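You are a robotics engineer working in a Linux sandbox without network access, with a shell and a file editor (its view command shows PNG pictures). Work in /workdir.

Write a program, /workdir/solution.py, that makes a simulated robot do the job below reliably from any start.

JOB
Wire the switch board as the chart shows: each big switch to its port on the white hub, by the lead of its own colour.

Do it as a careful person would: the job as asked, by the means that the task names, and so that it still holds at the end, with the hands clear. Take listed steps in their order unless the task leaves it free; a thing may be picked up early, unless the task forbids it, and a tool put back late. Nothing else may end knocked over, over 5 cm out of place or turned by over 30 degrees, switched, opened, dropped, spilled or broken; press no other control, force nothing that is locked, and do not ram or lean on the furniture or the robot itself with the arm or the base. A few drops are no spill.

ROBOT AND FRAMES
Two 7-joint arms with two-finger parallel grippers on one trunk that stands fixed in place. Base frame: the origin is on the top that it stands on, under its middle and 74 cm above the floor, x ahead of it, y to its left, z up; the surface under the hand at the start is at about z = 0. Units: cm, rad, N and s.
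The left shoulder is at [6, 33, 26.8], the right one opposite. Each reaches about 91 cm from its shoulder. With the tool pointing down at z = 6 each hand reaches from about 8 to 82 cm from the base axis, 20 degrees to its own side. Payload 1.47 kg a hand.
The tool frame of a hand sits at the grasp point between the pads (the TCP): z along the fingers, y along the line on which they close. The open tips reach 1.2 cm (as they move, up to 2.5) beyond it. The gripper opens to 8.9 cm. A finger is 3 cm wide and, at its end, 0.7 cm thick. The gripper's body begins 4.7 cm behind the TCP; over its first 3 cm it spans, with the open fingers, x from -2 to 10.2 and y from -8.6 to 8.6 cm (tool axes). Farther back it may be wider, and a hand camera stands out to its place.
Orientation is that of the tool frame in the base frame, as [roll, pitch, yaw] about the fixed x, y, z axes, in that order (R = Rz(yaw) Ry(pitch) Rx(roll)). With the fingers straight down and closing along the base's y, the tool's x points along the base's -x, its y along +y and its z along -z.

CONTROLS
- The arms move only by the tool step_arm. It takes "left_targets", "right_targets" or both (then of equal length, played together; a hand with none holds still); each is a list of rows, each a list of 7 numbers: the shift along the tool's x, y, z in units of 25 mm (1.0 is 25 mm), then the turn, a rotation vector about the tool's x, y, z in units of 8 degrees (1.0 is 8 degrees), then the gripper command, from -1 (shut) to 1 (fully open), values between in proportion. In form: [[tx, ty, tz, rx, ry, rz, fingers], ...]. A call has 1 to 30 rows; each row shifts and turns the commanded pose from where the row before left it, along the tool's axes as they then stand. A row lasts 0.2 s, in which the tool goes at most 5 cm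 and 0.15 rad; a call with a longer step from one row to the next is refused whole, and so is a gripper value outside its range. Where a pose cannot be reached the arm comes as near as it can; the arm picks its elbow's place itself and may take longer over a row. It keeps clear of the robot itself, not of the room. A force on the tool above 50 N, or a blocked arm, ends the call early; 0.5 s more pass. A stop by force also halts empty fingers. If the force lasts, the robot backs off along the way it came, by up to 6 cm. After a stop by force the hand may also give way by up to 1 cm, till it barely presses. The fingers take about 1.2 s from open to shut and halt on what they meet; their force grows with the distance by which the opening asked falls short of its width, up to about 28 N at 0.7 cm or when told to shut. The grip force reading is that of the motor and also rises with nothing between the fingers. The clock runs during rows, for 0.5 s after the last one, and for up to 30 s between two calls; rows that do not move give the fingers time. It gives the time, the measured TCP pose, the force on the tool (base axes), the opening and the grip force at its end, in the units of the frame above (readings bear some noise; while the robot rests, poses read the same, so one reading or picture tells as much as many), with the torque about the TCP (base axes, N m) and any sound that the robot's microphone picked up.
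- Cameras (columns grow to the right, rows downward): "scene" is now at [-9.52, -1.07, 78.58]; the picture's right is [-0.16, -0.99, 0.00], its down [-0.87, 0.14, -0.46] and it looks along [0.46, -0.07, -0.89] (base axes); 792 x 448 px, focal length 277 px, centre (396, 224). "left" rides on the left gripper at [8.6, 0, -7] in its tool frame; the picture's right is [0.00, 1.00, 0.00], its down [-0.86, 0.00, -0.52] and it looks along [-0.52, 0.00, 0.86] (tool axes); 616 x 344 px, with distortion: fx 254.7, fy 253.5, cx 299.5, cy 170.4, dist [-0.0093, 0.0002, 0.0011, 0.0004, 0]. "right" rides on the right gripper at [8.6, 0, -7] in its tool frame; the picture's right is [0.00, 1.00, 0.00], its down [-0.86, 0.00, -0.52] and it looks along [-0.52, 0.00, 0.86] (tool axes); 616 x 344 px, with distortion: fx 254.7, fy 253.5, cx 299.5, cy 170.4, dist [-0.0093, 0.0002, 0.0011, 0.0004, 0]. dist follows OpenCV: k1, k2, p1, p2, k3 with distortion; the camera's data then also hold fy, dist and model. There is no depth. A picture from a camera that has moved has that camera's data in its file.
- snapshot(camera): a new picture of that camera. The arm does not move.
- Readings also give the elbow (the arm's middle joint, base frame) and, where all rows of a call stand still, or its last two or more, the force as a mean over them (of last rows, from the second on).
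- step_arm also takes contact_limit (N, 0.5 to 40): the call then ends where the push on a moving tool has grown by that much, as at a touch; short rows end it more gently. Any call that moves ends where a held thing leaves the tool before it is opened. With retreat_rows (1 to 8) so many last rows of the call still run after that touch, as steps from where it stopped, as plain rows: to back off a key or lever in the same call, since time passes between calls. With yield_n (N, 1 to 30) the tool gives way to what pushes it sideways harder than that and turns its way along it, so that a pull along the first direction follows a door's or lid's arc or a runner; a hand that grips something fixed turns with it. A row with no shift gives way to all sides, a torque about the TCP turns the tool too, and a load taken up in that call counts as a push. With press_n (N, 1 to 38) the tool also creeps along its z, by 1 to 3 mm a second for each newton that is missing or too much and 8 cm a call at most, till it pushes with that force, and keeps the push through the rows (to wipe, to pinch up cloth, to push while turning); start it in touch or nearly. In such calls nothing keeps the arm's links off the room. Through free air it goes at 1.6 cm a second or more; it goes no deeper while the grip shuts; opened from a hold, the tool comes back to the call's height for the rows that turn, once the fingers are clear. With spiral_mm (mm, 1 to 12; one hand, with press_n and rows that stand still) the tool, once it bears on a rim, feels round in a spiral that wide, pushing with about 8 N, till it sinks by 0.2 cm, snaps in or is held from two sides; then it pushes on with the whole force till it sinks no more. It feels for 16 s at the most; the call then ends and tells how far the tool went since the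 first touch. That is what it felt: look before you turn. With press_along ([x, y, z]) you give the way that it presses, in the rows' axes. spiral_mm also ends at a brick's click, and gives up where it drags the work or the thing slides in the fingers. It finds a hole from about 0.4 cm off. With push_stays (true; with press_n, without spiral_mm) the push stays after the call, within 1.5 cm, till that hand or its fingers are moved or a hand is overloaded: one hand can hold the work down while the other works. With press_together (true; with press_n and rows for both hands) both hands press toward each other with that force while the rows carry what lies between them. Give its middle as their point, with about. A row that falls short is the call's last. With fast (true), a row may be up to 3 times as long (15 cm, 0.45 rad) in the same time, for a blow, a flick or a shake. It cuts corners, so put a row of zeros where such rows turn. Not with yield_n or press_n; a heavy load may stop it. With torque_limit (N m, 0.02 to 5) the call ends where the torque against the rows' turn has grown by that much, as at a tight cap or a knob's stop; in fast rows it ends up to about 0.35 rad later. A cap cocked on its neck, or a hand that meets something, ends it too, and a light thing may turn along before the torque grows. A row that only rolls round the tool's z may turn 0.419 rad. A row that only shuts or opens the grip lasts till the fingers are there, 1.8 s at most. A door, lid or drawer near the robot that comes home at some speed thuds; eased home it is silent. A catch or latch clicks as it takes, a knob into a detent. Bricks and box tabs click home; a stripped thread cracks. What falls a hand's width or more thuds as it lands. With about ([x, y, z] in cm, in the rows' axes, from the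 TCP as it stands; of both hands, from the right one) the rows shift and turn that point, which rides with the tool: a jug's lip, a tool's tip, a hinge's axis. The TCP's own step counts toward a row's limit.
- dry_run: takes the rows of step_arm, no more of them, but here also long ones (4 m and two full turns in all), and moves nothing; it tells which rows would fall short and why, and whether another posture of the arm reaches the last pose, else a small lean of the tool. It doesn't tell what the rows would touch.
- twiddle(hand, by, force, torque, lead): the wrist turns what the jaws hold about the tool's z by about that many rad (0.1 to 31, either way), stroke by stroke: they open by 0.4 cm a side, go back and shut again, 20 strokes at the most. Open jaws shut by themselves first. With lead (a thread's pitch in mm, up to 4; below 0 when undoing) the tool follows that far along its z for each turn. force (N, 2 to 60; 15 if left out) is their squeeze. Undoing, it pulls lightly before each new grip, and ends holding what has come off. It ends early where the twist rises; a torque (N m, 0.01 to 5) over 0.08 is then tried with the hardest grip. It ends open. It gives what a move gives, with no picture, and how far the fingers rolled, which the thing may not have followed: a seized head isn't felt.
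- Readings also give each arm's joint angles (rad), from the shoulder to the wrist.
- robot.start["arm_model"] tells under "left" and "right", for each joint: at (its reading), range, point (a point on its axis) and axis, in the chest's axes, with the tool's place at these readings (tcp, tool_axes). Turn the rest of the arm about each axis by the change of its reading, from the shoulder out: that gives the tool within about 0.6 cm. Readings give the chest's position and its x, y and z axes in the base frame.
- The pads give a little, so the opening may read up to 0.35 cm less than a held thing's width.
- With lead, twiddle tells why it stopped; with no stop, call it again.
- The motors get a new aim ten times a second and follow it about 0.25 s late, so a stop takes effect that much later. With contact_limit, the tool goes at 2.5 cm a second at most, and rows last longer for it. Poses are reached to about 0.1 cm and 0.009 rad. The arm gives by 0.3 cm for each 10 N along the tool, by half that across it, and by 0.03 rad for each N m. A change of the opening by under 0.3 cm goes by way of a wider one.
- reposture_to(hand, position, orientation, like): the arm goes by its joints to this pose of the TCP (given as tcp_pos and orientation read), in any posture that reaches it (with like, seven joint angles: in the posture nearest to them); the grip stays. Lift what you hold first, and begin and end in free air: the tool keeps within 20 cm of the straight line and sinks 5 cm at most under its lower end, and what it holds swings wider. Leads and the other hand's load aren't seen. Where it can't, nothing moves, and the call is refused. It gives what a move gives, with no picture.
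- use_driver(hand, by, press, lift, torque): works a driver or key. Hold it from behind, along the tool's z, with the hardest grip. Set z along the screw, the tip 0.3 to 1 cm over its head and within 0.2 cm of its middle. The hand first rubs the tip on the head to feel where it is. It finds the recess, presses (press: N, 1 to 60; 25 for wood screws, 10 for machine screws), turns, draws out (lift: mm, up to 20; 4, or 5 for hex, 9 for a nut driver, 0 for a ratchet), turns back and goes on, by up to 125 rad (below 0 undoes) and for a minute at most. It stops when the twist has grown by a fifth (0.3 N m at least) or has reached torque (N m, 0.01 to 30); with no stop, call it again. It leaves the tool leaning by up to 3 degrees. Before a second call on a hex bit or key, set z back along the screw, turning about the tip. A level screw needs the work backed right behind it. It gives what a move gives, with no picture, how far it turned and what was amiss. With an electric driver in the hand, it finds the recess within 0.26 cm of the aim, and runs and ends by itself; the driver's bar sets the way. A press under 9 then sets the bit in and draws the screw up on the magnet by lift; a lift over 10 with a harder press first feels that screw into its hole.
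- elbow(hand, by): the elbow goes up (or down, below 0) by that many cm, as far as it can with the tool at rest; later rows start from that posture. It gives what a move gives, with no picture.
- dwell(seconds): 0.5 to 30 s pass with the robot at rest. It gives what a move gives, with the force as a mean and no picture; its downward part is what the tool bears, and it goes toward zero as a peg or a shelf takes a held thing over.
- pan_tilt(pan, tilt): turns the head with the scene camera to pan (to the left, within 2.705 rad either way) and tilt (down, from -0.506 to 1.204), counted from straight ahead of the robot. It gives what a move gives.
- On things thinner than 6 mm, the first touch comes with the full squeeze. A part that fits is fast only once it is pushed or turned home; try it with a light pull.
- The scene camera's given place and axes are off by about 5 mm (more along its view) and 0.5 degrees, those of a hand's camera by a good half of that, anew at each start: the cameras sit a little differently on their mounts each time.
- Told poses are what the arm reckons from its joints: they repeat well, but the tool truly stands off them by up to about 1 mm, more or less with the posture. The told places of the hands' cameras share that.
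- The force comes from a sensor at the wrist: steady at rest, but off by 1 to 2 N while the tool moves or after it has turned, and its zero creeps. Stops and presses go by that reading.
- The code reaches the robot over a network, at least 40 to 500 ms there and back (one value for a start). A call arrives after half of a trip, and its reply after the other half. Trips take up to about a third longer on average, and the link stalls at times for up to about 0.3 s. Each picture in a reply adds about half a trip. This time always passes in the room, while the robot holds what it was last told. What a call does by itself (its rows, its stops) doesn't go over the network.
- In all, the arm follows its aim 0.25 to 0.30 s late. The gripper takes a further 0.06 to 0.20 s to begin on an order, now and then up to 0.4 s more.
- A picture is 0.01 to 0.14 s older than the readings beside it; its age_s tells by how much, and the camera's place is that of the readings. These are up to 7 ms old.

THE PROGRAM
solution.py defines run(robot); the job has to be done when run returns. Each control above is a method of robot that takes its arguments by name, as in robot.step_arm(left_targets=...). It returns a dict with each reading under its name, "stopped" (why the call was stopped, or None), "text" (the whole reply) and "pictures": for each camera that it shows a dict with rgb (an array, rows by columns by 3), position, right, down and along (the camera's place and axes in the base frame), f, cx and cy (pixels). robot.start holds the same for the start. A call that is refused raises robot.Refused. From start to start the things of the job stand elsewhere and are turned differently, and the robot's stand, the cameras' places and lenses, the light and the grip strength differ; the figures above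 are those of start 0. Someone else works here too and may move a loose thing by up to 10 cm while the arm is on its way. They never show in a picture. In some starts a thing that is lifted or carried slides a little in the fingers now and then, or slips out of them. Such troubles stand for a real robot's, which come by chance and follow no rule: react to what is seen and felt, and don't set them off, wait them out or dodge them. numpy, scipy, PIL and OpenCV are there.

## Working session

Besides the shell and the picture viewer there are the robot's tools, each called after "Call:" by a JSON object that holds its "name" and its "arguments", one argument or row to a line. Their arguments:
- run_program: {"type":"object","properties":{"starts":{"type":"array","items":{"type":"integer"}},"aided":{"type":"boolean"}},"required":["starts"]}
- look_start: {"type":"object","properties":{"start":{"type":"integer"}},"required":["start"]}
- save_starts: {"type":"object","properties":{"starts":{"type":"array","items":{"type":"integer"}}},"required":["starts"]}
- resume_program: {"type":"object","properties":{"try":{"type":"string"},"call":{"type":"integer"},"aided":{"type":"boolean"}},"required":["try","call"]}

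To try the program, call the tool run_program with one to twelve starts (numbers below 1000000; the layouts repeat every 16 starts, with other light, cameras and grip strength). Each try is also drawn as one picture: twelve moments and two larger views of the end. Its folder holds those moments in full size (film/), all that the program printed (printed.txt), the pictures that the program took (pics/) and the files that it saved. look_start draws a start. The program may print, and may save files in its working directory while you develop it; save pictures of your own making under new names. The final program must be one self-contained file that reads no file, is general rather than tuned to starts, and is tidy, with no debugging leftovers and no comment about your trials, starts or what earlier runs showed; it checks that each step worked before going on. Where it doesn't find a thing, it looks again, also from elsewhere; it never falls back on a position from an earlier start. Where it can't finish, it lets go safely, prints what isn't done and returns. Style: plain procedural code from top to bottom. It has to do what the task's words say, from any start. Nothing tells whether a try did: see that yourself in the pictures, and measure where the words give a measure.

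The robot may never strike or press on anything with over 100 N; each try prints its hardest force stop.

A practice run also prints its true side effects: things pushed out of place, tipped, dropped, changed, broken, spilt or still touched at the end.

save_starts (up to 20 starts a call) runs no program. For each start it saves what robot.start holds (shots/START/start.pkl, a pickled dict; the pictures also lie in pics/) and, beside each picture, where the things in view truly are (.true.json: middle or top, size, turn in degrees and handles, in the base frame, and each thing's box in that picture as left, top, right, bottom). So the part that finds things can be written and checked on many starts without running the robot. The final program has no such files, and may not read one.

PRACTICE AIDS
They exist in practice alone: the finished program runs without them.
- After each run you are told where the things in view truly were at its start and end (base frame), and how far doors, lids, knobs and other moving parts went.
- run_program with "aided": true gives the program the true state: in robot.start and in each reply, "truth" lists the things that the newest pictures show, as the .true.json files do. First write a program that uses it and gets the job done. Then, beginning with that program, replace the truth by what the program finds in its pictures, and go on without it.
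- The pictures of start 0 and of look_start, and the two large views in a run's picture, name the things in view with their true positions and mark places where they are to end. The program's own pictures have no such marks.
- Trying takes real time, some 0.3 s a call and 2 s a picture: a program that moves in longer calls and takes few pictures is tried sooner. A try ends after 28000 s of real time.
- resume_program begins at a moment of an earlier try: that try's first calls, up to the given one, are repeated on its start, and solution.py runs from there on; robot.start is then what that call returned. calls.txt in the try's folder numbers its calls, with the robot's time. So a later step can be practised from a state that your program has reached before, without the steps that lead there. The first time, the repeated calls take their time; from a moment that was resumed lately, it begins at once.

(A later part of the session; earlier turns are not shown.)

View /workdir/v/a.png

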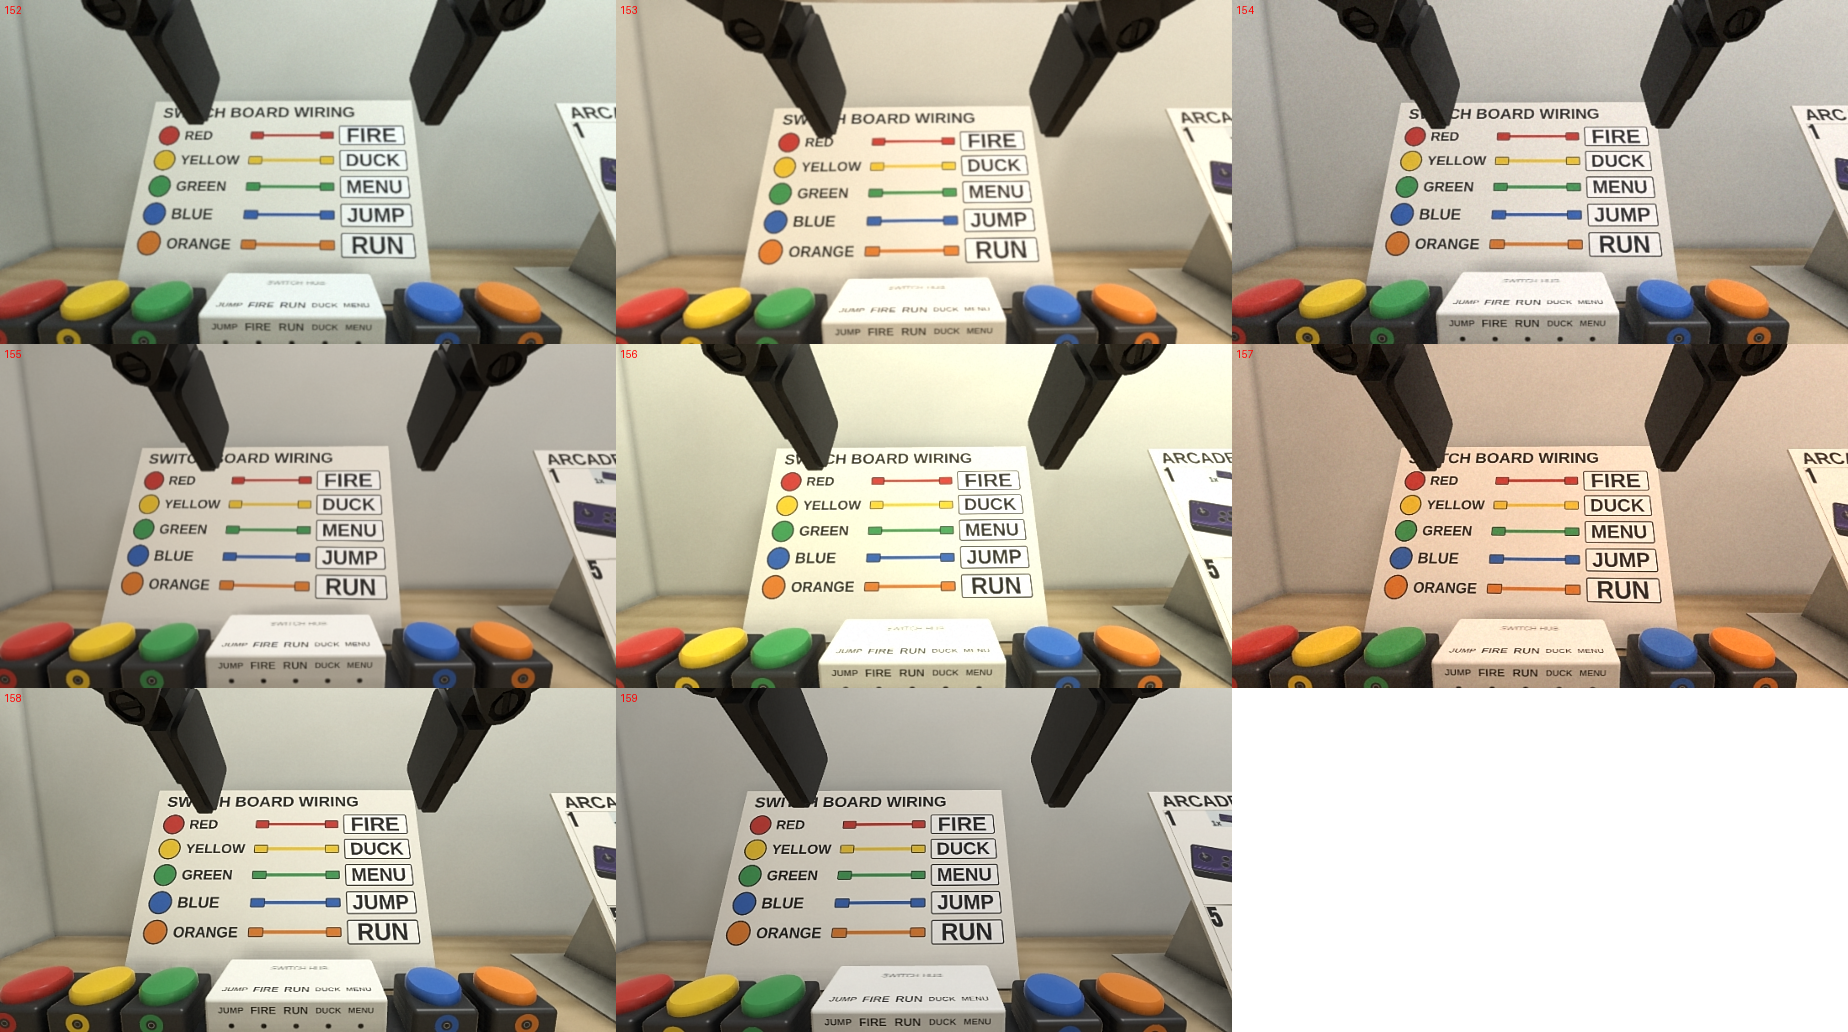

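```bash
cd /workdir; cmp solution.py runs/046_start159/solution.py && echo "identical to the tried file"; grep -nE "open\(|\.save\(|imwrite|pickle|truth|np\.load|DEBUG|print\(" solution.py; echo ---; grep -niE "start [0-9]|trial|earlier run|practice" solution.py; echo ---; sed -n 1,420p solution.py
```

```text
identical to the tried file
712:def out_of_the_open(job, points):
961:    unchanged = 3 * np.maximum(3.5 - lengths, 0) + 2 * out_of_the_open(job, plug[:3] + shifts)
1023:    cost += out_of_the_open(job, ends) + out_of_the_open(job, place + shifts)
1231:        print("Not done: the switch board was not found.")
1235:        print("Not done: the chart or the hub's labels could not be read.")
1241:        print(f"Not done: the {job['wiring'][name]} lead is not in", "its switch." if name in COLOURS else "the hub.")
---
---
"""Wire the switch board as its chart shows.

The left hand is raised out of the way. The right hand finds the board, reads the chart and the
hub's labels, and then takes the ten plugs one by one from the table and pushes each into its
socket until it snaps home. Lengths are in cm, angles in rad, forces in N; places are in the
base frame.
"""
import contextlib
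import itertools

import cv2
import numpy as np
from scipy import ndimage
from scipy.optimize import least_squares, linear_sum_assignment
from scipy.spatial.transform import Rotation

UP = np.array([0.0, 0.0, 1.0])
LEVEL = np.array([1.0, 1.0, 0.0])
SIGNS = np.array(list(itertools.product((1, -1), repeat=3)))

# Each colour as seen against the table's own colour: direction (degrees) and strength.
COLOURS = {"red": (33, 0.24), "orange": (57, 0.235), "yellow": (83, 0.24),
           "green": (177, 0.16), "blue": (254, 0.29)}

# A plug along its own axis, counted from the middle of its body.
BODY = np.array([1.37, 0.6, 0.6])    # half sizes
SLEEVE_END = -2.28
PIN_TIP = 2.75
PIN_LENGTH = 1.4
CORD_RADIUS = 0.2
LEAD_LENGTH = 40.0    # between its plugs, without a pull
CIRCLE = np.array([(0, np.cos(angle), np.sin(angle)) for angle in np.arange(10) * np.pi / 5])
BODY_CORNERS = np.concatenate([SIGNS * (BODY - 0.24 + 0.24 * axis) for axis in np.eye(3)])
SLEEVE_CORNERS = np.r_[0.48 * CIRCLE + [-BODY[0], 0, 0], 0.28 * CIRCLE + [SLEEVE_END, 0, 0]]
STUB_CORNERS = np.concatenate([CORD_RADIUS * CIRCLE + [SLEEVE_END - back, 0, 0] for back in (0, 0.8)])

# How far a fit may change a plug's pose [x, y, z, yaw, pitch, roll].
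FLAT = (1, 1, 0, 0.5, 0, 0)
FREE = (1, 1, 0.5, 0.5, 0.2, 0.1)

# The board and the chart.
SOCKET_Z, BOARD_TOP = 3.3, 6.2
CAP_Z, CAP_RADIUS, CAP_SETBACK = 5.8, 2.2, 3.0
RING_RADII = (0.55, 1.12)
PORT_RADIUS = 0.25
LABEL_RISE = 1.55
CHART_LEAN = 0.45

# The arm.
SHOULDER = np.array([6.0, -33.0, 26.8])
WRIST_LENGTH = 24.7    # from the wrist to the grasp point
FOLDED, STRETCHED = 28.0, 69.0    # limits from the shoulder to the wrist, with some to spare
TRAVEL_Z = 9.5         # at this height the fingers and a held plug clear the board
FINGER_TIP, FINGER_HALF_WIDTH, FINGER_THICKNESS = 2.42, 1.6, 0.7
OFF_TABLE, OFF_CORD = 0.22, 0.48    # heights at which the finger tips clear the table, or a cord on it
GENTLE = 5.5           # a force that neither unplugs a lead nor drags the board
FIRM = 10.5            # a force that a plug that has snapped in resists only when it is all the way home
GIVE = 0.045           # how far the arm gives for each newton on a held plug
WIDE, AJAR, SNUG, SHUT = 8.9, 2.3, 1.15, 0.0
FINGER_CORNERS = SIGNS * [FINGER_HALF_WIDTH, AJAR / 2 + FINGER_THICKNESS, FINGER_TIP]
HAND_CORNERS = np.r_[FINGER_CORNERS, SIGNS * [1.0, 3.0, 1.6], SIGNS * [1.0, 5.0, 0.1] + [0, 0, -3.7],
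                     SIGNS * [6.1, 6.0, 1.5] + [4.1, 0, -6.2]]
POSTURE = [-1.15, 0.6, 2.1, 2.2, -0.5, 1.3]    # the first six joints, far from all their stops

# Edges of a wide open finger in the tool frame, with y counted from the pad.
FINGER_EDGES = [((1.62, 0.27, 0.9), (1.62, 0.52, 0.9)), ((0.9, 0.05, 1.16), (-0.9, 0.05, 1.16)),
                ((-1.57, 0.05, 0.6), (-1.57, 0.05, -1.2)), ((1.62, 0.65, -0.1), (1.62, 0.65, 0.8))]

# Places from which the hand looks for plugs: ahead and left of the board's middle, height, lean.
LOOKOUTS = [(-15, -3, 25, 0), (-10, -16, 18, 0), (-10, 14, 18, 0), (-5, 2, 16, 0), (-17, -3, 25, -0.4)]
ATTEMPTS = 50


# ---------------------------------------------------------------- geometry and pictures

def heading(yaw):
    return np.array([np.cos(yaw), np.sin(yaw), 0.0])


def leftward(yaw):
    return np.array([-np.sin(yaw), np.cos(yaw), 0.0])


def wrap(angle):
    return (angle + np.pi) % (2 * np.pi) - np.pi


def turn(rotvec):
    return Rotation.from_rotvec(rotvec).as_matrix()


def tool_axes(yaw, lean=0.0):
    """Fingers down, the camera looking toward yaw; lean tips the fingers ahead."""
    return turn([0, 0, yaw]) @ turn([0, -lean, 0]) @ np.diag([-1.0, 1.0, -1.0])


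def make_view(picture):
    return {"rgb": np.asarray(picture["rgb"], np.float32),
            "at": np.array(picture["position"], float),
            "axes": np.array([picture["right"], picture["down"], picture["along"]], float).T,
            "focal": np.array([picture["f"], picture.get("fy", picture["f"])]),
            "centre": np.array([picture["cx"], picture["cy"]]),
            "dist": np.array(picture.get("dist", np.zeros(5)), float)}


def project(view, points):
    local = (np.asarray(points, float) - view["at"]) @ view["axes"]
    depth = np.maximum(local[..., 2], 0.3 * np.hypot(local[..., 0], local[..., 1]) + 1e-6)
    x, y = local[..., 0] / depth, local[..., 1] / depth
    k1, k2, p1, p2, k3 = view["dist"]
    r = x * x + y * y
    gain = 1 + r * (k1 + r * (k2 + r * k3))
    bent = np.stack([x * gain + 2 * p1 * x * y + p2 * (r + 2 * x * x),
                     y * gain + p1 * (r + 2 * y * y) + 2 * p2 * x * y], -1)
    return bent * view["focal"] + view["centre"]


def rays(view, pixels):
    flat = ((np.asarray(pixels, float) - view["centre"]) / view["focal"]).reshape(-1, 1, 2)
    flat = cv2.undistortPoints(flat, np.eye(3), view["dist"]).reshape(-1, 2)
    out = np.c_[flat, np.ones(len(flat))] @ view["axes"].T
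    out /= np.linalg.norm(out, axis=1, keepdims=True)
    return out.reshape(np.shape(pixels)[:-1] + (3,))


def pixels_per_cm(view, place):
    return view["focal"][0] / max((place - view["at"]) @ view["axes"][:, 2], 1.0)


def point_at_height(view, pixel, height):
    ray = rays(view, pixel)
    return view["at"] + ray * (height - view["at"][2]) / ray[2]


def grid(origin, across, down, span_across, span_down, step):
    """Points of a plane, laid out like a picture."""
    a = np.arange(span_across[0], span_across[1] + step / 2, step)
    b = np.arange(span_down[0], span_down[1] + step / 2, step)
    return origin + a[None, :, None] * across + b[:, None, None] * down


def sample(view, layer, points, outside=0.0):
    """What a layer of the picture shows at a two-dimensional array of points."""
    pixels = project(view, points).astype(np.float32)
    return cv2.remap(layer, pixels[..., 0], pixels[..., 1], cv2.INTER_LINEAR,
                     borderValue=(outside,) * 3)


def table_colour(view, middle):
    seen = sample(view, view["rgb"], grid(middle, heading(0), leftward(0), (-6, 6), (-20, 20), 0.5))
    return np.median(seen[seen.max(axis=2) > 60], axis=0)


def add_colours(view, table, blur=0.6):
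    """Adds, for each lead colour, the share of every pixel that shows it. More blur sees into deeper shade."""
    smooth = cv2.GaussianBlur(view["rgb"], (0, 0), blur)
    share = (smooth + 1) / table
    share /= share.sum(axis=2, keepdims=True)
    a = (share[..., 0] - share[..., 1]) / np.sqrt(2)
    b = (share[..., 0] + share[..., 1] - 2 * share[..., 2]) / np.sqrt(6)
    view["tint"] = np.hypot(a, b).astype(np.float32)
    view["grey"] = view["rgb"].mean(axis=2)
    nearest = np.argmin([abs(wrap(np.arctan2(b, a) - np.radians(way))) for way, _ in COLOURS.values()], 0)
    lit = np.clip((blur * np.ptp(smooth, axis=2) - 6) / 4.8, 0, 1)
    for index, (colour, (_, strength)) in enumerate(COLOURS.items()):
        amount = np.clip(2 * view["tint"] / strength - 0.5, 0, 1)
        view[colour] = (amount * lit * (nearest == index)).astype(np.float32)
    view["fingers"] = ((smooth.max(axis=2) < 0.55 * table.mean()) & (view["tint"] < 0.12)).astype(np.float32)
    view["fingers"][:round(view["centre"][1])] = 0
    return view


def peak(scores):
    """Row and column of the highest score, finer than a cell, and that score."""
    row, col = np.unravel_index(np.argmax(scores), scores.shape)
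    blobs, _ = ndimage.label(scores > scores[row, col] - 0.1)
    weight = (scores - scores[row, col] + 0.1) * (blobs == blobs[row, col])
    return np.array(ndimage.center_of_mass(weight)), scores[row, col]


# ---------------------------------------------------------------- the board and the chart

def find_switch_row(view):
    """Rough places of the five switches' sockets from their round caps, or None."""
    step = 0.25
    points = grid(CAP_Z * UP, leftward(0), heading(0), (-50, 55), (20, 75), step)
    caps = {}
    for colour in COLOURS:
        radius = ndimage.distance_transform_edt(sample(view, view[colour], points) > 0.4) * step
        radius = ndimage.gaussian_filter(radius, 1.5)
        tops = (radius == ndimage.maximum_filter(radius, 15)) & (abs(radius - CAP_RADIUS) < 1.0)
        caps[colour] = points[tops][np.argsort(abs(radius[tops] - CAP_RADIUS))[:4]]
    best, row = 0.8, None
    for choice in itertools.product(*caps.values()):
        choice = np.array(choice)
        if np.diff(np.sort(choice[:, 1])).min() > 2 * CAP_RADIUS:
            yaw = row_yaw(choice)
            scatter = np.std(choice @ heading(yaw))
            if scatter < best:
                best, row = scatter, choice - CAP_SETBACK * heading(yaw) + (SOCKET_Z - CAP_Z) * UP
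    return None if row is None else dict(zip(COLOURS, row))


def row_yaw(points):
    """The direction into the face on which a row of sockets lies."""
    points = np.array(list(points))
    return -np.arctan(np.polyfit(points[:, 1], points[:, 0], 1)[0])


def face_patch(place, yaw, half_width, half_height, step):
    return grid(place, -leftward(yaw), -UP, (-half_width, half_width), (-half_height, half_height), step)


def caps_in_place(view, sockets, yaw):
    """False if a hand's view shows that the switches' caps are not behind these sockets."""
    shown = []
    for colour in COLOURS:
        cap = sockets[colour] + CAP_SETBACK * heading(yaw) + (CAP_Z - SOCKET_Z) * UP
        rim = cap + 0.75 * CAP_RADIUS * CIRCLE[:, ::-1]
        shown += [share > 0.05 for point, share in zip(rim, sample(view, view[colour], rim[None])[0])
                  if in_clear_view(view, point, 3)]
    return len(shown) < 6 or np.mean(shown) > 0.75


def disc(radius, half_size, step):
    span = np.arange(-half_size, half_size + step / 2, step)
    return np.clip((radius - np.hypot(*np.meshgrid(span, span))) / 0.12 + 0.5, 0, 1).astype(np.float32)


def match_pattern(patch, pattern, faintest):
    """How like a pattern each part of a patch is, up to 1; a part of fainter contrast scores less."""
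    even = np.full_like(pattern, 1 / pattern.size)
    mean, square = [cv2.matchTemplate(layer, even, cv2.TM_CCORR) for layer in (patch, patch ** 2)]
    agreement = cv2.matchTemplate(patch, even * (pattern - pattern.mean()) / pattern.std(), cv2.TM_CCORR)
    return agreement / np.sqrt(np.maximum(square - mean ** 2, faintest ** 2))


def in_clear_view(view, place, margin=25):
    """Whether a place shows in a hand's picture, some pixels away from its edges and from the fingers."""
    pixel = project(view, place)
    across, down = pixel - view["centre"]
    hidden = down > 50 - margin and abs(across) < 20 + 13 * view["gap"] + 0.6 * down + 6 * margin
    return not hidden and (pixel > margin).all() and (pixel + margin < view["grey"].shape[::-1]).all()


def find_socket(view, place, yaw, name, reach, narrow=False):
    """The pixel of a socket near a place: a switch's ring, named by its colour, or a numbered port.

    With narrow, only as much of a ring is used as shows between the fingers."""
    step = 0.025
    if name not in COLOURS:
        size, layer = 0.45, view["grey"] / 40
        pattern = -disc(PORT_RADIUS, size, step)
    else:
        size, layer, bleed = 1.4, view[name], 0.9 / pixels_per_cm(view, place)
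        pattern = disc(RING_RADII[1] + bleed, size, step) - disc(RING_RADII[0] - bleed, size, step)
    patch = sample(view, layer, face_patch(place, yaw, reach + size, reach + size, step))
    if narrow and name in COLOURS:
        side = round((size - BODY[1]) / step)
        patch, pattern = patch[:, side:-side], pattern[:, side:-side]
    (row, col), score = peak(match_pattern(patch, pattern, 0.15))
    if score < 0.7:
        return None
    return project(view, place - (col * step - reach) * leftward(yaw) - (row * step - reach) * UP)


def find_ports(view, place, yaw):
    """The pixels of the hub's evenly spaced ports around a place, left to right, or None."""
    step, size = 0.05, 0.5
    points = face_patch(place, yaw, 10.5, 1.3, step)
    patch = sample(view, view["grey"], points)
    scores = match_pattern(patch, -disc(PORT_RADIUS, size, step), 6)
    rim = round(size / step)
    tops = (scores == ndimage.maximum_filter(scores, 31)) & (scores > 0.7)
    spots = points[rim:-rim, rim:-rim][tops][np.argsort(-scores[tops])[:8]]
    for row in itertools.combinations(sorted(spots, key=lambda spot: -spot[1]), len(COLOURS)):
        if np.ptp(np.diff(row, axis=0), axis=0).max() < 0.25:
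            pixels = [find_socket(view, spot, yaw, number, 0.2) for number, spot in enumerate(row)]
            if all(pixel is not None for pixel in pixels):
                return pixels
    return None


def word_shape(patch):
    """The dark lettering of an upright patch, without its frame and brought to one size, or None."""
    ink = np.clip(1 - patch / max(np.percentile(patch, 80), 1), 0, 1)
    ink = np.maximum(ink - ndimage.maximum_filter(ink, (1, 7)).min(axis=0), 0)
    ink = np.maximum(ink - ndimage.grey_opening(ink, (1, ink.shape[1] // 3)), 0)
    parts, _ = ndimage.label(ink > 0.5 * np.percentile(ink, 98))
    height, width = ink.shape
    letters = [(rows, cols) for rows, cols in ndimage.find_objects(parts)
               if rows.start < height / 2 < rows.stop and rows.stop - rows.start > 0.25 * height
               and cols.start > 0 and cols.stop < width]
    if not letters:
        return None
    top, bottom = np.median([(rows.start, rows.stop) for rows, _ in letters], axis=0).astype(int)
    word = ink[top:bottom, min(c.start for _, c in letters):max(c.stop for _, c in letters)]
    word = cv2.GaussianBlur(cv2.resize(word, (64, 16), interpolation=cv2.INTER_AREA), (0, 0), 1.0)
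    word -= word.mean()
    return word.ravel() / np.linalg.norm(word)


def chart_words(view, place, yaw):
    """For each colour, the word that the chart behind a place shows right of its drawn lead, or None."""
    right, down = -leftward(yaw), -np.cos(CHART_LEAN) * UP - np.sin(CHART_LEAN) * heading(yaw)
    points = grid(place * LEVEL + 10 * heading(yaw), right, down, (-28, 22), (-28, -5.5), 0.1)
    ends = []
    for colour in COLOURS:
        drawn = points[ndimage.binary_opening(sample(view, view[colour], points) > 0.3, iterations=2)]
        if len(drawn) == 0:
            return None
        ends.append(drawn[drawn @ right > np.max(drawn @ right) - 1.6].mean(axis=0))
    if np.ptp(np.array(ends) @ right) > 2:
        return None
    words = [word_shape(sample(view, view["grey"], grid(end, right, down, (1.6, 12.6), (-1.3, 1.3), 0.05)))
             for end in ends]
    return None if any(word is None for word in words) else dict(zip(COLOURS, words))


def match_labels(words, view, ports, yaw):
    """For each colour, the number of the port whose label is the chart's word, or None."""
    half = np.linalg.norm(ports[1] - ports[0]) / 2
    labels = [word_shape(sample(view, view["grey"], face_patch(port + LABEL_RISE * UP, yaw, half, 0.65, 0.02)))
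              for port in ports]
    if any(label is None for label in labels):
        return None
    likeness = np.array(list(words.values())) @ np.array(labels).T
    rows, cols = linear_sum_assignment(-likeness)
    if likeness[rows, cols].mean() < 0.5 or (likeness.argmax(axis=1) == cols).sum() < len(cols) - 1:
        return None
    return dict(zip(words, cols))


# ---------------------------------------------------------------- where a hand's camera sits

def mounted(view, error):
    """A hand's view with its camera shifted and turned on the mount (tool axes)."""
    axes = view["tool"][1]
    return dict(view, at=view["told"][0] + axes @ error[:3], axes=turn(axes @ error[3:]) @ view["told"][1])


def finger_outline(views):
    """Points on the open fingers' edges, the pixels at which they show, and the edges' normals."""
    view = views[0]
    place, axes = view["tool"]
    light = cv2.GaussianBlur(np.max([v["grey"] for v in views], axis=0), (0, 0), 0.7)
    points, normals = [], []
    for side, edge in itertools.product((1, -1), FINGER_EDGES):
        line = place + ((np.linspace(*edge, 6) + [0, view["gap"] / 2, 0]) * [1, side, 1]) @ axes.T
        du, dv = np.diff(project(view, line[[0, -1]]), axis=0)[0]
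        points += list(line)
        normals += [np.array([-dv, du]) / np.hypot(du, dv)] * len(line)
    points, normals = np.array(points), np.array(normals)
    pixels = project(view, points)
    middles = np.repeat([half.mean(axis=0) for half in np.split(pixels, 2)], len(pixels) // 2, axis=0)
    normals *= np.sign(((pixels - middles) * normals).sum(axis=1))[:, None]

    def contrast(at):
        outer, inner = [ndimage.map_coordinates(light, np.moveaxis(at + s * normals, -1, 0)[::-1], order=1)
                        for s in (1, -1)]
        return outer - inner

    shifts = np.array(list(itertools.product(np.arange(-0.8, 0.81, 0.07), repeat=3)))
    tried = project(view, points + shifts[:, None])
    pixels = tried[np.argmax(np.minimum(contrast(tried), 40).sum(axis=1))]
    offsets = np.arange(-3, 3.01, 0.2)
    profile = contrast(pixels + offsets[:, None, None] * normals)
    weight = np.maximum(profile - 0.6 * profile.max(axis=0), 1e-9)
    return points, pixels + (offsets @ weight / weight.sum(axis=0))[:, None] * normals, normals


def fit_mount(views, sightings, sockets):
    """The camera's error on its mount and the sockets' places, from the fingers' outline and
    from sightings (view, socket's name, pixel) of the sockets, which lie in one level row."""
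    points, pixels, normals = finger_outline(views)
    names = list(sockets)
    yaw = row_yaw(sockets.values())
    places = np.array(list(sockets.values()))

    def row(x):
        return {name: x[7] * heading(x[6]) + offset * leftward(x[6]) + SOCKET_Z * UP
                for name, offset in zip(names, x[8:])}

    def misfit(x):
        at = row(x)
        edges = ((project(mounted(views[0], x[:6]), points) - pixels) * normals).sum(axis=1)
        seen = [project(mounted(view, x[:6]), at[name]) - pixel for view, name, pixel in sightings]
        return np.concatenate([edges, *seen, x[:3] / 0.5, x[3:6] / 0.006])

    start = np.r_[np.zeros(6), yaw, np.mean(places @ heading(yaw)), places @ leftward(yaw)]
    fit = least_squares(misfit, start, loss="soft_l1")
    return fit.x[:6], row(fit.x), np.sqrt(np.mean(fit.fun ** 2))


# ---------------------------------------------------------------- seeing plugs
# A plug's pose is [x, y, z, yaw, pitch, roll]; its pin points along yaw and rises with pitch.

def plug_axes(plug):
    return Rotation.from_euler("ZYX", [plug[3], -plug[4], plug[5]]).as_matrix()


def outside(corners, pixels):
    """How far pixels lie outside the convex outline of some corners; below 0 is inside."""
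    hull = cv2.convexHull(corners.astype(np.float32), returnPoints=False)[:, 0]
    edges = corners[np.roll(hull, -1)] - corners[hull]
    normals = edges[:, ::-1] * [1, -1] / np.maximum(np.linalg.norm(edges, axis=1, keepdims=True), 1e-9)
    return (normals @ pixels.T - (normals * corners[hull]).sum(axis=1, keepdims=True)).max(axis=0)


def plug_outline(view, plug, pixels, parts=(BODY_CORNERS, SLEEVE_CORNERS, STUB_CORNERS)):
    axes = plug_axes(plug)
    return np.min([outside(project(view, plug[:3] + part @ axes.T), pixels) for part in parts], axis=0)


def window(view, colour, place):
    """The pixels around a place, how much each shows a colour, and how freely it could."""
    corners = project(view, place + np.array(list(itertools.product((-3.4, 3.4), (-3.4, 3.4), (-1, 1)))))
    size = view["grey"].shape[::-1]
    (left, top), (right, bottom) = np.clip([corners.min(axis=0), corners.max(axis=0)], 0, size).astype(int)
    rows, cols = np.mgrid[top:bottom, left:right].reshape(2, -1)
```

```bash
cd /workdir; sed -n 421,830p solution.py
```

```text
    own = view[colour][rows, cols]
    hidden = cv2.dilate(np.max([view[name] for name in [*COLOURS, "fingers"] if name != colour], axis=0), None)
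    return np.c_[cols, rows].astype(float), own, np.maximum(1 - hidden[rows, cols], own > 0.8)


def plug_misfit(view, plug, seen):
    pixels, own, free = seen
    return (np.clip(0.5 - plug_outline(view, plug, pixels) / 2, 0, 1) - own) * (0.15 + 0.85 * free)


def fit_plug(views, colour, plug, slack):
    """The pose near a given one whose outline fits best; slack is how far each part may stray."""
    windows = []
    for view in views:
        pixels, own, free = window(view, colour, plug[:3])
        near = plug_outline(view, plug, pixels) < 0.8 * pixels_per_cm(view, plug[:3])
        windows.append((pixels[near], own[near], free[near]))
    spread = np.diag(slack)[np.flatnonzero(slack)]

    def misfit(x):
        return np.concatenate([x, *(plug_misfit(view, plug + x @ spread, seen) for view, seen in zip(views, windows))])

    return plug + least_squares(misfit, np.zeros(len(spread)), x_scale=0.3, ftol=1e-4, max_nfev=25).x @ spread


def plug_score(view, colour, plug):
    """From 0 to 1, how surely a view shows a plug of this colour in this pose."""
    pixels, own, free = window(view, colour, plug[:3])
    scale = pixels_per_cm(view, plug[:3])
    body = plug_outline(view, plug, pixels, [BODY_CORNERS]) / scale
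    whole = plug_outline(view, plug, pixels) / scale
    inner, tail, rim = body < -0.08, (whole < 0) & (body > 0), (whole > 0.2) & (whole < 0.7)
    if inner.sum() < 0.8 * scale ** 2:
        return 0.0
    filled, tailed, spilt = [(own[part].sum() + 0.5) / (free[part].sum() + 1) for part in (inner, tail, rim)]
    return min(filled, 2.2 * own[inner].mean(), 0.4 + tailed, 1.3 - 1.2 * spilt, 1.0)


def has_cord(view, colour, plug):
    """Whether a cord of its colour goes on behind a plug."""
    behind = np.array([[plug[:3] - distance * heading(plug[3] + bend) for bend in np.arange(-1.2, 1.2, 0.02)]
                       for distance in np.arange(4.5, 8, 0.25)])
    return (sample(view, view[colour], behind).max(axis=1) > 0.3).sum() >= 8


def find_plugs(view, colour, points):
    """The plugs of a colour that lie on a level grid of points, the surest first."""
    step = np.linalg.norm(points[0, 1] - points[0, 0])
    own = (sample(view, view[colour], points) > 0.55).astype(np.uint8)
    brush = cv2.getStructuringElement(cv2.MORPH_ELLIPSE, (round(0.4 / step) * 2 + 1,) * 2)
    solid = cv2.morphologyEx(own, cv2.MORPH_CLOSE, brush) & (sample(view, view["tint"], points) > 0.07)
    width = cv2.GaussianBlur(cv2.distanceTransform(solid, cv2.DIST_L2, 5) * step, (0, 0), 0.25 / step)
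    plugs = []
    for _ in range(14):
        place, half_width = points[np.unravel_index(np.argmax(width), width.shape)], width.max()
        if half_width < 0.33:
            break
        width[np.linalg.norm(points - place, axis=2) < max(0.8, 1.5 * half_width)] = 0
        if half_width > 1.7:
            continue
        seen = window(view, colour, place)
        tries = [np.r_[place + shift * heading(yaw), yaw, 0, 0]
                 for yaw in np.arange(-np.pi, np.pi, np.pi / 9) for shift in (-0.4, 0.4)]
        tries.sort(key=lambda plug: np.sum(plug_misfit(view, plug, seen) ** 2))
        other_way = next(plug for plug in tries if abs(wrap(plug[3] - tries[0][3])) > 1)
        plug = min((fit_plug([view], colour, start, FLAT) for start in (tries[0], other_way)),
                   key=lambda plug: np.sum(plug_misfit(view, plug, seen) ** 2))
        score = plug_score(view, colour, plug)
        if score > 0.75 and has_cord(view, colour, plug) and all(
                np.linalg.norm(plug[:3] - other[:3]) > 1.0 for _, other in plugs):
            plugs.append((score, plug))
            width[(abs((points - plug[:3]) @ plug_axes(plug)) < [2.4, 0.9, 1]).all(axis=2)] = 0
    return [plug for _, plug in sorted(plugs, key=lambda found: -found[0])]


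def find_seated_plug(view, colour, home):
    """The pose of the plug in a socket, near its pose when it is home; or None.

    It is fitted without its front end, which merges with a switch's ring."""
    ring = home[:3] + (1.3 * RING_RADII[1] * CIRCLE + [BODY[0], 0, 0]) @ plug_axes(home).T
    outline = project(view, ring).round().astype(np.int32)
    veiled = {name: cv2.fillConvexPoly(view[name].copy(), outline, level)
              for name, level in ((colour, 0.5), ("fingers", 1.0))}
    plug = fit_plug([dict(view, **veiled)], colour, home, (1, 0.1, 0, 0, 0, 0.5))
    return plug if plug_score(view, colour, plug) > 0.6 else None


def find_pieces(views, level):
    """Points over a level grid and, for each colour, at which of them the views agree on that colour."""
    points = level + np.arange(CORD_RADIUS, 4.5, 0.2)[:, None, None, None] * UP
    shown, hidden = dict.fromkeys(COLOURS, 0), 0
    for view in views:
        pixels = project(view, np.concatenate(points)).astype(np.float32)
        hidden += cv2.remap(view["fingers"], pixels, None, cv2.INTER_NEAREST, borderValue=1)
        for name in COLOURS:
            shown[name] += 1 * (cv2.remap(view[name], pixels, None, cv2.INTER_LINEAR) > 0.4)
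    return points, {name: ((count >= 2) & (count + hidden >= len(views))).reshape(points.shape[:3])
                    for name, count in shown.items()}


def find_clutter(views, colour, plug):
    """Points around a plug that other pieces of leads fill, and whether each piece is thicker than a cord."""
    views = [dict(view, **{name: cv2.erode(view[name], None) for name in COLOURS}) for view in views]
    for view in views:
        pixels = window(view, colour, plug[:3])[0]
        cols, rows = pixels[plug_outline(view, plug, pixels) < 2].astype(int).T
        view[colour][rows, cols] = 0
    level = grid(plug[:3] * LEVEL, heading(plug[3]), leftward(plug[3]), (-9, 9), (-8, 8), 0.15)
    points, pieces = find_pieces(views, level)
    along, across, _ = np.moveaxis((points - plug[:3]) @ plug_axes(plug), -1, 0)
    pieces[colour] &= (along > SLEEVE_END) | (abs(across) > 0.3 - 0.25 * along)
    filled = np.any(list(pieces.values()), axis=0)
    solid = np.any([ndimage.binary_opening(piece, np.ones((2, 5, 5))) for piece in pieces.values()], axis=0)
    return points[filled], solid[filled]


def find_cord(views, colour, start):
    """Straight stretches of a cord that lie low. For each: a pose like a plug's that points toward
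    a start, about how far that is along the cord, and how much else lies where the fingers would go."""
    step = 0.2
    level = grid(start * LEVEL, heading(0), leftward(0), (-26, 14), (-20, 20), step)
    points, pieces = find_pieces(views, level)
    filled = np.any(list(pieces.values()), axis=(0, 1))
    toll = step * np.select([pieces[colour].any(axis=0), ndimage.binary_dilation(filled)], [1, 3], 6)
    ways = 6 * np.maximum(np.linalg.norm(level - start * LEVEL, axis=2) - 3, 0)
    for _ in range(len(level)):
        ways = np.minimum(ways, ndimage.minimum_filter(ways, 3) + toll)
    low = np.nonzero(pieces[colour] & (points[..., 2] < 1.5))
    cord, ways, others = points[low], ways[low[1:]], level[filled]
    stretches = []
    for place, way in zip(cord[::15], ways[::15]):
        near = cord[np.linalg.norm(cord - place, axis=1) < FINGER_HALF_WIDTH]
        middle = near.mean(axis=0)
        spread, axes = np.linalg.eigh(np.cov(near[:, :2].T, bias=True))
        if spread[1] > 0.5 and spread[0] < 0.1:
            yaw = np.arctan2(*axes[::-1, 1] * np.sign((start - middle)[:2] @ axes[:, 1]))
            along, across, _ = abs((others - middle) @ turn(yaw * UP)).T
            crowd = np.sum((along < 1.8) & (across > 0.5) & (across < 1.8)) * step ** 2
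            stretches.append((np.r_[middle[:2], CORD_RADIUS, yaw, 0, 0], way - ways.min() + 3, crowd))
    return stretches


# ---------------------------------------------------------------- moving and looking
# A pose is a place and a matrix of tool axes. The dict job holds the robot and what is known so far.

def read_pose(reply, hand="right"):
    return (np.array(reply[hand + "_tcp_pos"], float),
            Rotation.from_euler("xyz", reply[hand + "_orientation"]).as_matrix())


def rows_through(poses, gap, step):
    rows = []
    for (place, axes), (goal, goal_axes) in zip(poses, poses[1:]):
        rotvec = Rotation.from_matrix(axes.T @ goal_axes).as_rotvec()
        count = int(max(np.linalg.norm(goal - place) / step, np.linalg.norm(rotvec) / 0.14)) + 1
        for index in range(count):
            shift = (goal - place) @ axes @ turn(rotvec * index / count) / count
            rows.append(np.r_[shift / 2.5, rotvec / count / np.radians(8), 2 * gap / WIDE - 1].tolist())
    return rows


def move(job, *poses, step=3.5, **options):
    """Takes the right hand through some poses; False if it was stopped on the way."""
    rows = rows_through([read_pose(job["now"]), *poses], job["gap"], step)
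    for first in range(0, len(rows), 30):
        job["now"] = job["robot"].step_arm(right_targets=rows[first:first + 30], **options)
        job["heard"] += "".join(job["now"]["text"].split("heard")[1:])
        if job["now"]["stopped"]:
            return False
    return True


def strain(job):
    return np.linalg.norm(job["now"]["right_wrist_force"])


def ease(job, *poses):
    """Moves slowly, and only while little pushes or pulls at the hand; False if it was stopped."""
    return move(job, *poses, step=0.35, contact_limit=max(GENTLE - strain(job), 2))


def nudge(job, shift, **options):
    place, axes = read_pose(job["now"])
    return move(job, (place + shift, axes), **options)


def set_gap(job, gap):
    job["gap"] = gap
    nudge(job, np.zeros(3))
    return job["now"]["right_finger_gap"]


def settle(job, pose, point=np.zeros(3)):
    """Trims the hand's pose until a point of the tool frame is where that pose puts it."""
    for _ in range(3):
        place, axes = read_pose(job["now"])
        error = pose[0] + pose[1] @ point - place - axes @ point
        if np.linalg.norm(error) > 0.6 or np.linalg.norm(axes - pose[1]) > 0.1:
            return False
        if np.linalg.norm(error @ axes * [0.4, 1, 1]) < 0.06 or strain(job) > 3:
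            break
        nudge(job, error)
    return True


def wrist_span(place, axes):
    return np.linalg.norm(place - WRIST_LENGTH * axes[..., 2] - SHOULDER, axis=-1)


def reaching(place, axes, hinge=None):
    """The tool's axes at a place, tipped about a hinge just so far that the arm is neither stretched nor folded."""
    if hinge is None:
        hinge = np.cross(place - SHOULDER, UP)
    angles = np.linspace(-0.7, 0.7, 71)
    tipped = turn(np.outer(angles, hinge) / np.linalg.norm(hinge)) @ axes
    spans = wrist_span(place, tipped)
    return tipped[np.argmin(abs(spans - np.clip(spans, FOLDED, STRETCHED)) + 14 * abs(angles))]


def above(pose):
    return pose[0] * LEVEL + max(pose[0][2], TRAVEL_Z) * UP, pose[1]


def travel(job, pose, **options):
    """Takes the hand over a pose at travel height, turning it the way round that the wrist allows."""
    poses = [above(read_pose(job["now"])), above(pose)]
    yaws = [wrap(np.arctan2(-axes[1, 0], -axes[0, 0]) + 1.2) - 1.2 for _, axes in poses]
    if np.ptp(yaws) > 2:
        middle = (poses[0][0] + poses[1][0]) / 2
        poses.insert(1, (middle, reaching(middle, tool_axes(np.mean(yaws)))))
    return move(job, *poses, **options)


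def carry(job, pose):
    """Travels with a lead in the hand; False if a cord holds it back."""
    return travel(job, pose, contact_limit=max(GENTLE - strain(job), 2)) and strain(job) < GENTLE


def reset_posture(job):
    """Brings the elbow to where no joint is near its stop, with the hand staying in its pose."""
    like = [*POSTURE, float(np.clip(job["now"]["right_joint angles"][6], -1.9, 1.9))]
    with contextlib.suppress(job["robot"].Refused):
        job["now"] = job["robot"].reposture_to(hand="right", position=job["now"]["right_tcp_pos"],
                                               orientation=job["now"]["right_orientation"], like=like)


def steady_arm(job):
    """Resets the posture if the upper arm is nearly upright, where small moves make the joints swing."""
    if abs(job["now"]["right_joint angles"][1]) < 0.45:
        reset_posture(job)


def go_home(job):
    travel(job, (by_board(job, *LOOKOUTS[0][:3]), tool_axes(job["yaw"])))
    reset_posture(job)


def look(job):
    view = make_view(job["robot"].snapshot(camera="right")["pictures"]["right"])
    view.update(told=(view["at"], view["axes"]), tool=read_pose(job["now"]), gap=job["now"]["right_finger_gap"])
    if job["table"] is None:
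        job["table"] = table_colour(view, view["tool"][0] * LEVEL)
    return add_colours(mounted(view, job["mount"]), job["table"])


def look_from(job, place, yaw, lean=0.0):
    travel(job, (place, reaching(place, tool_axes(yaw, lean))))
    return look(job)


def look_around(job, place, yaw):
    """Three pictures of what lies under a place: from its right, from its left and from behind."""
    beside = [place + 5 * heading(yaw) + left * leftward(yaw) + UP for left in (-8, 8)]
    return [look_from(job, side, yaw, -0.35) for side in beside] + [look_from(job, place, yaw)]


def look_at_board(job, ahead, left, height, lean):
    """A picture from a place that is counted from the middle of the board's face."""
    return look_from(job, by_board(job, ahead, left, height), job["yaw"], lean)


def by_board(job, ahead, left, height):
    ends = sorted(job["sockets"].values(), key=lambda place: place[1])
    return (ends[0] + ends[-1]) / 2 * LEVEL + ahead * heading(job["yaw"]) + left * leftward(job["yaw"]) + height * UP


def past_face(job, points):
    """How far points lie beyond the board's face; below 0 is in front of it."""
    return (points - by_board(job, 0, 0, 0)) @ heading(job["yaw"])


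def out_of_the_open(job, points):
    """How far points lie outside the free part of the table, in front of the board and away from the arm's foot."""
    offsets = (points - by_board(job, -18, 0, 0)) @ turn(job["yaw"] * UP)
    by_foot = np.maximum(FOLDED + 1 - np.linalg.norm((points - SHOULDER) * LEVEL, axis=-1), 0)
    return np.maximum(abs(offsets[..., :2]) - [10, 20], 0).sum(axis=-1) + 2 * by_foot


# ---------------------------------------------------------------- getting to know the board

def raise_left_hand(job):
    place, axes = read_pose(job["now"], "left")
    rows = rows_through([(place, axes), (place * LEVEL + 56 * UP, axes)], AJAR, 3.5)
    job["now"] = job["robot"].step_arm(left_targets=rows)


def find_board(job):
    """Notes roughly where the switches are, from the head's camera; False if it doesn't see them."""
    robot = job["robot"]
    picture = robot.start["pictures"]["scene"]
    for pan in (None, 0.0, 0.3, -0.3):
        if pan is not None:
            move(job, (SHOULDER + [30, 0, 3], tool_axes(-0.5)))
            robot.pan_tilt(pan=pan, tilt=1.0)
            picture = robot.snapshot(camera="scene")["pictures"]["scene"]
        view = make_view(picture)
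        row = find_switch_row(add_colours(view, table_colour(view, 25 * heading(0))))
        if row is not None:
            job.update(sockets=row, yaw=row_yaw(row.values()))
            return True
    return False


def measure_board(job, aside):
    """Measures all ten sockets and the camera's mount. Gives a close view of the hub, or None."""
    sockets = {colour: job["sockets"][colour] for colour in COLOURS}
    lefts = np.sort([(place - by_board(job, 0, 0, 0)) @ leftward(job["yaw"]) for place in sockets.values()])
    hub = lefts[np.argmax(np.diff(lefts)):][:2].mean()
    views = [look_at_board(job, -13, aside, 24, 0.2), look_at_board(job, -13, aside, 13, 0.5),
             look_at_board(job, -3, hub + aside / 2, 11, 0.5)]
    rings = {colour: find_socket(views[1], place, job["yaw"], colour, 4.0) for colour, place in sockets.items()}
    if any(pixel is None for pixel in rings.values()):
        return None
    sockets = {colour: point_at_height(views[1], pixel, SOCKET_Z) for colour, pixel in rings.items()}
    mount, sockets, _ = fit_mount(views, [(views[1], *ring) for ring in rings.items()], sockets)
    rough = {"sockets": sockets, "yaw": row_yaw(sockets.values())}
    close = mounted(views[2], mount)
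    ports = find_ports(close, by_board(rough, 0, hub, SOCKET_Z), rough["yaw"])
    if ports is None:
        return None
    sockets.update(enumerate(point_at_height(close, pixel, SOCKET_Z) for pixel in ports))
    sightings = [(view, name, find_socket(mounted(view, mount), place, rough["yaw"], name, 0.8))
                 for view in views for name, place in sockets.items() if in_clear_view(view, place)]
    sightings = [seen for seen in sightings if seen[2] is not None]
    mount, sockets, scatter = fit_mount(views, sightings, sockets)
    if scatter > 0.8 or {name for _, name, _ in sightings} != set(sockets):
        return None
    job.update(mount=mount, sockets=sockets, yaw=row_yaw(sockets.values()))
    return mounted(views[2], mount)


def read_wiring(job):
    """The colour of the lead that belongs in each socket, or None."""
    go_home(job)
    for aside in (0, -3, 3, -6):
        hub_view = measure_board(job, aside)
        if hub_view is None:
            continue
        ports = [job["sockets"][number] for number in range(len(COLOURS))]
        words = chart_words(look_at_board(job, -10, aside - 5, 24, 0.9), np.mean(ports, axis=0), job["yaw"])
        numbers = words and match_labels(words, hub_view, ports, job["yaw"])
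        if numbers:
            return {socket: colour for colour, number in numbers.items() for socket in (colour, int(number))}
    return None


def shift_sockets(job, seen):
    """Moves all the sockets' places as one, so that some of them come to where they were seen."""
    old, new = np.array([job["sockets"][name] for name in seen]), np.array(list(seen.values()))
    spokes = old - old.mean(axis=0)
    angle = np.cross(spokes, new - new.mean(axis=0))[:, 2].sum() / (np.sum(spokes ** 2) + 10)
    job["sockets"] = {name: new.mean(axis=0) + turn(angle * UP) @ (place - old.mean(axis=0))
                      for name, place in job["sockets"].items()}
    job["yaw"] += angle


def follow_board(job):
    """Finds the board anew: by its caps if they have moved, then by its outermost empty sockets."""
    for left in (-3, 7, -13):
        view = look_at_board(job, -15, left, 25, 0.4)
        if caps_in_place(view, job["sockets"], job["yaw"]):
            break
        row = find_switch_row(view)
        if row is not None:
            shift_sockets(job, row)
            break
    empty = open_sockets(job, *COLOURS)
    seen = {}
    for name in empty[:1] + empty[1:][-1:]:
        place = job["sockets"][name]
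        view = look_from(job, place - 3 * heading(job["yaw"]) + 8 * UP, job["yaw"], 0.5)
        pixel = find_socket(view, place, job["yaw"], name, 1.2)
        if pixel is not None:
            seen[name] = point_at_height(view, pixel, SOCKET_Z)
    if seen:
        shift_sockets(job, seen)


# ---------------------------------------------------------------- choosing a plug and a grip

def open_sockets(job, *colours):
    """The sockets that still lack the leads of some colours, from left to right."""
    names = [name for name, wanted in job["wiring"].items() if wanted in colours and name not in job["seated"]]
    return sorted(names, key=lambda name: -job["sockets"][name][1])


def loose_plugs(job, view, colour, points):
    """The plugs of a colour that a view shows on a level grid of points, without those that are plugged in."""
    seated = [seated_plug(job, name) for name, wanted in job["wiring"].items() if wanted == colour]
    return [plug for plug in find_plugs(view, colour, points) if past_face(job, plug[:3]) < -0.5
```

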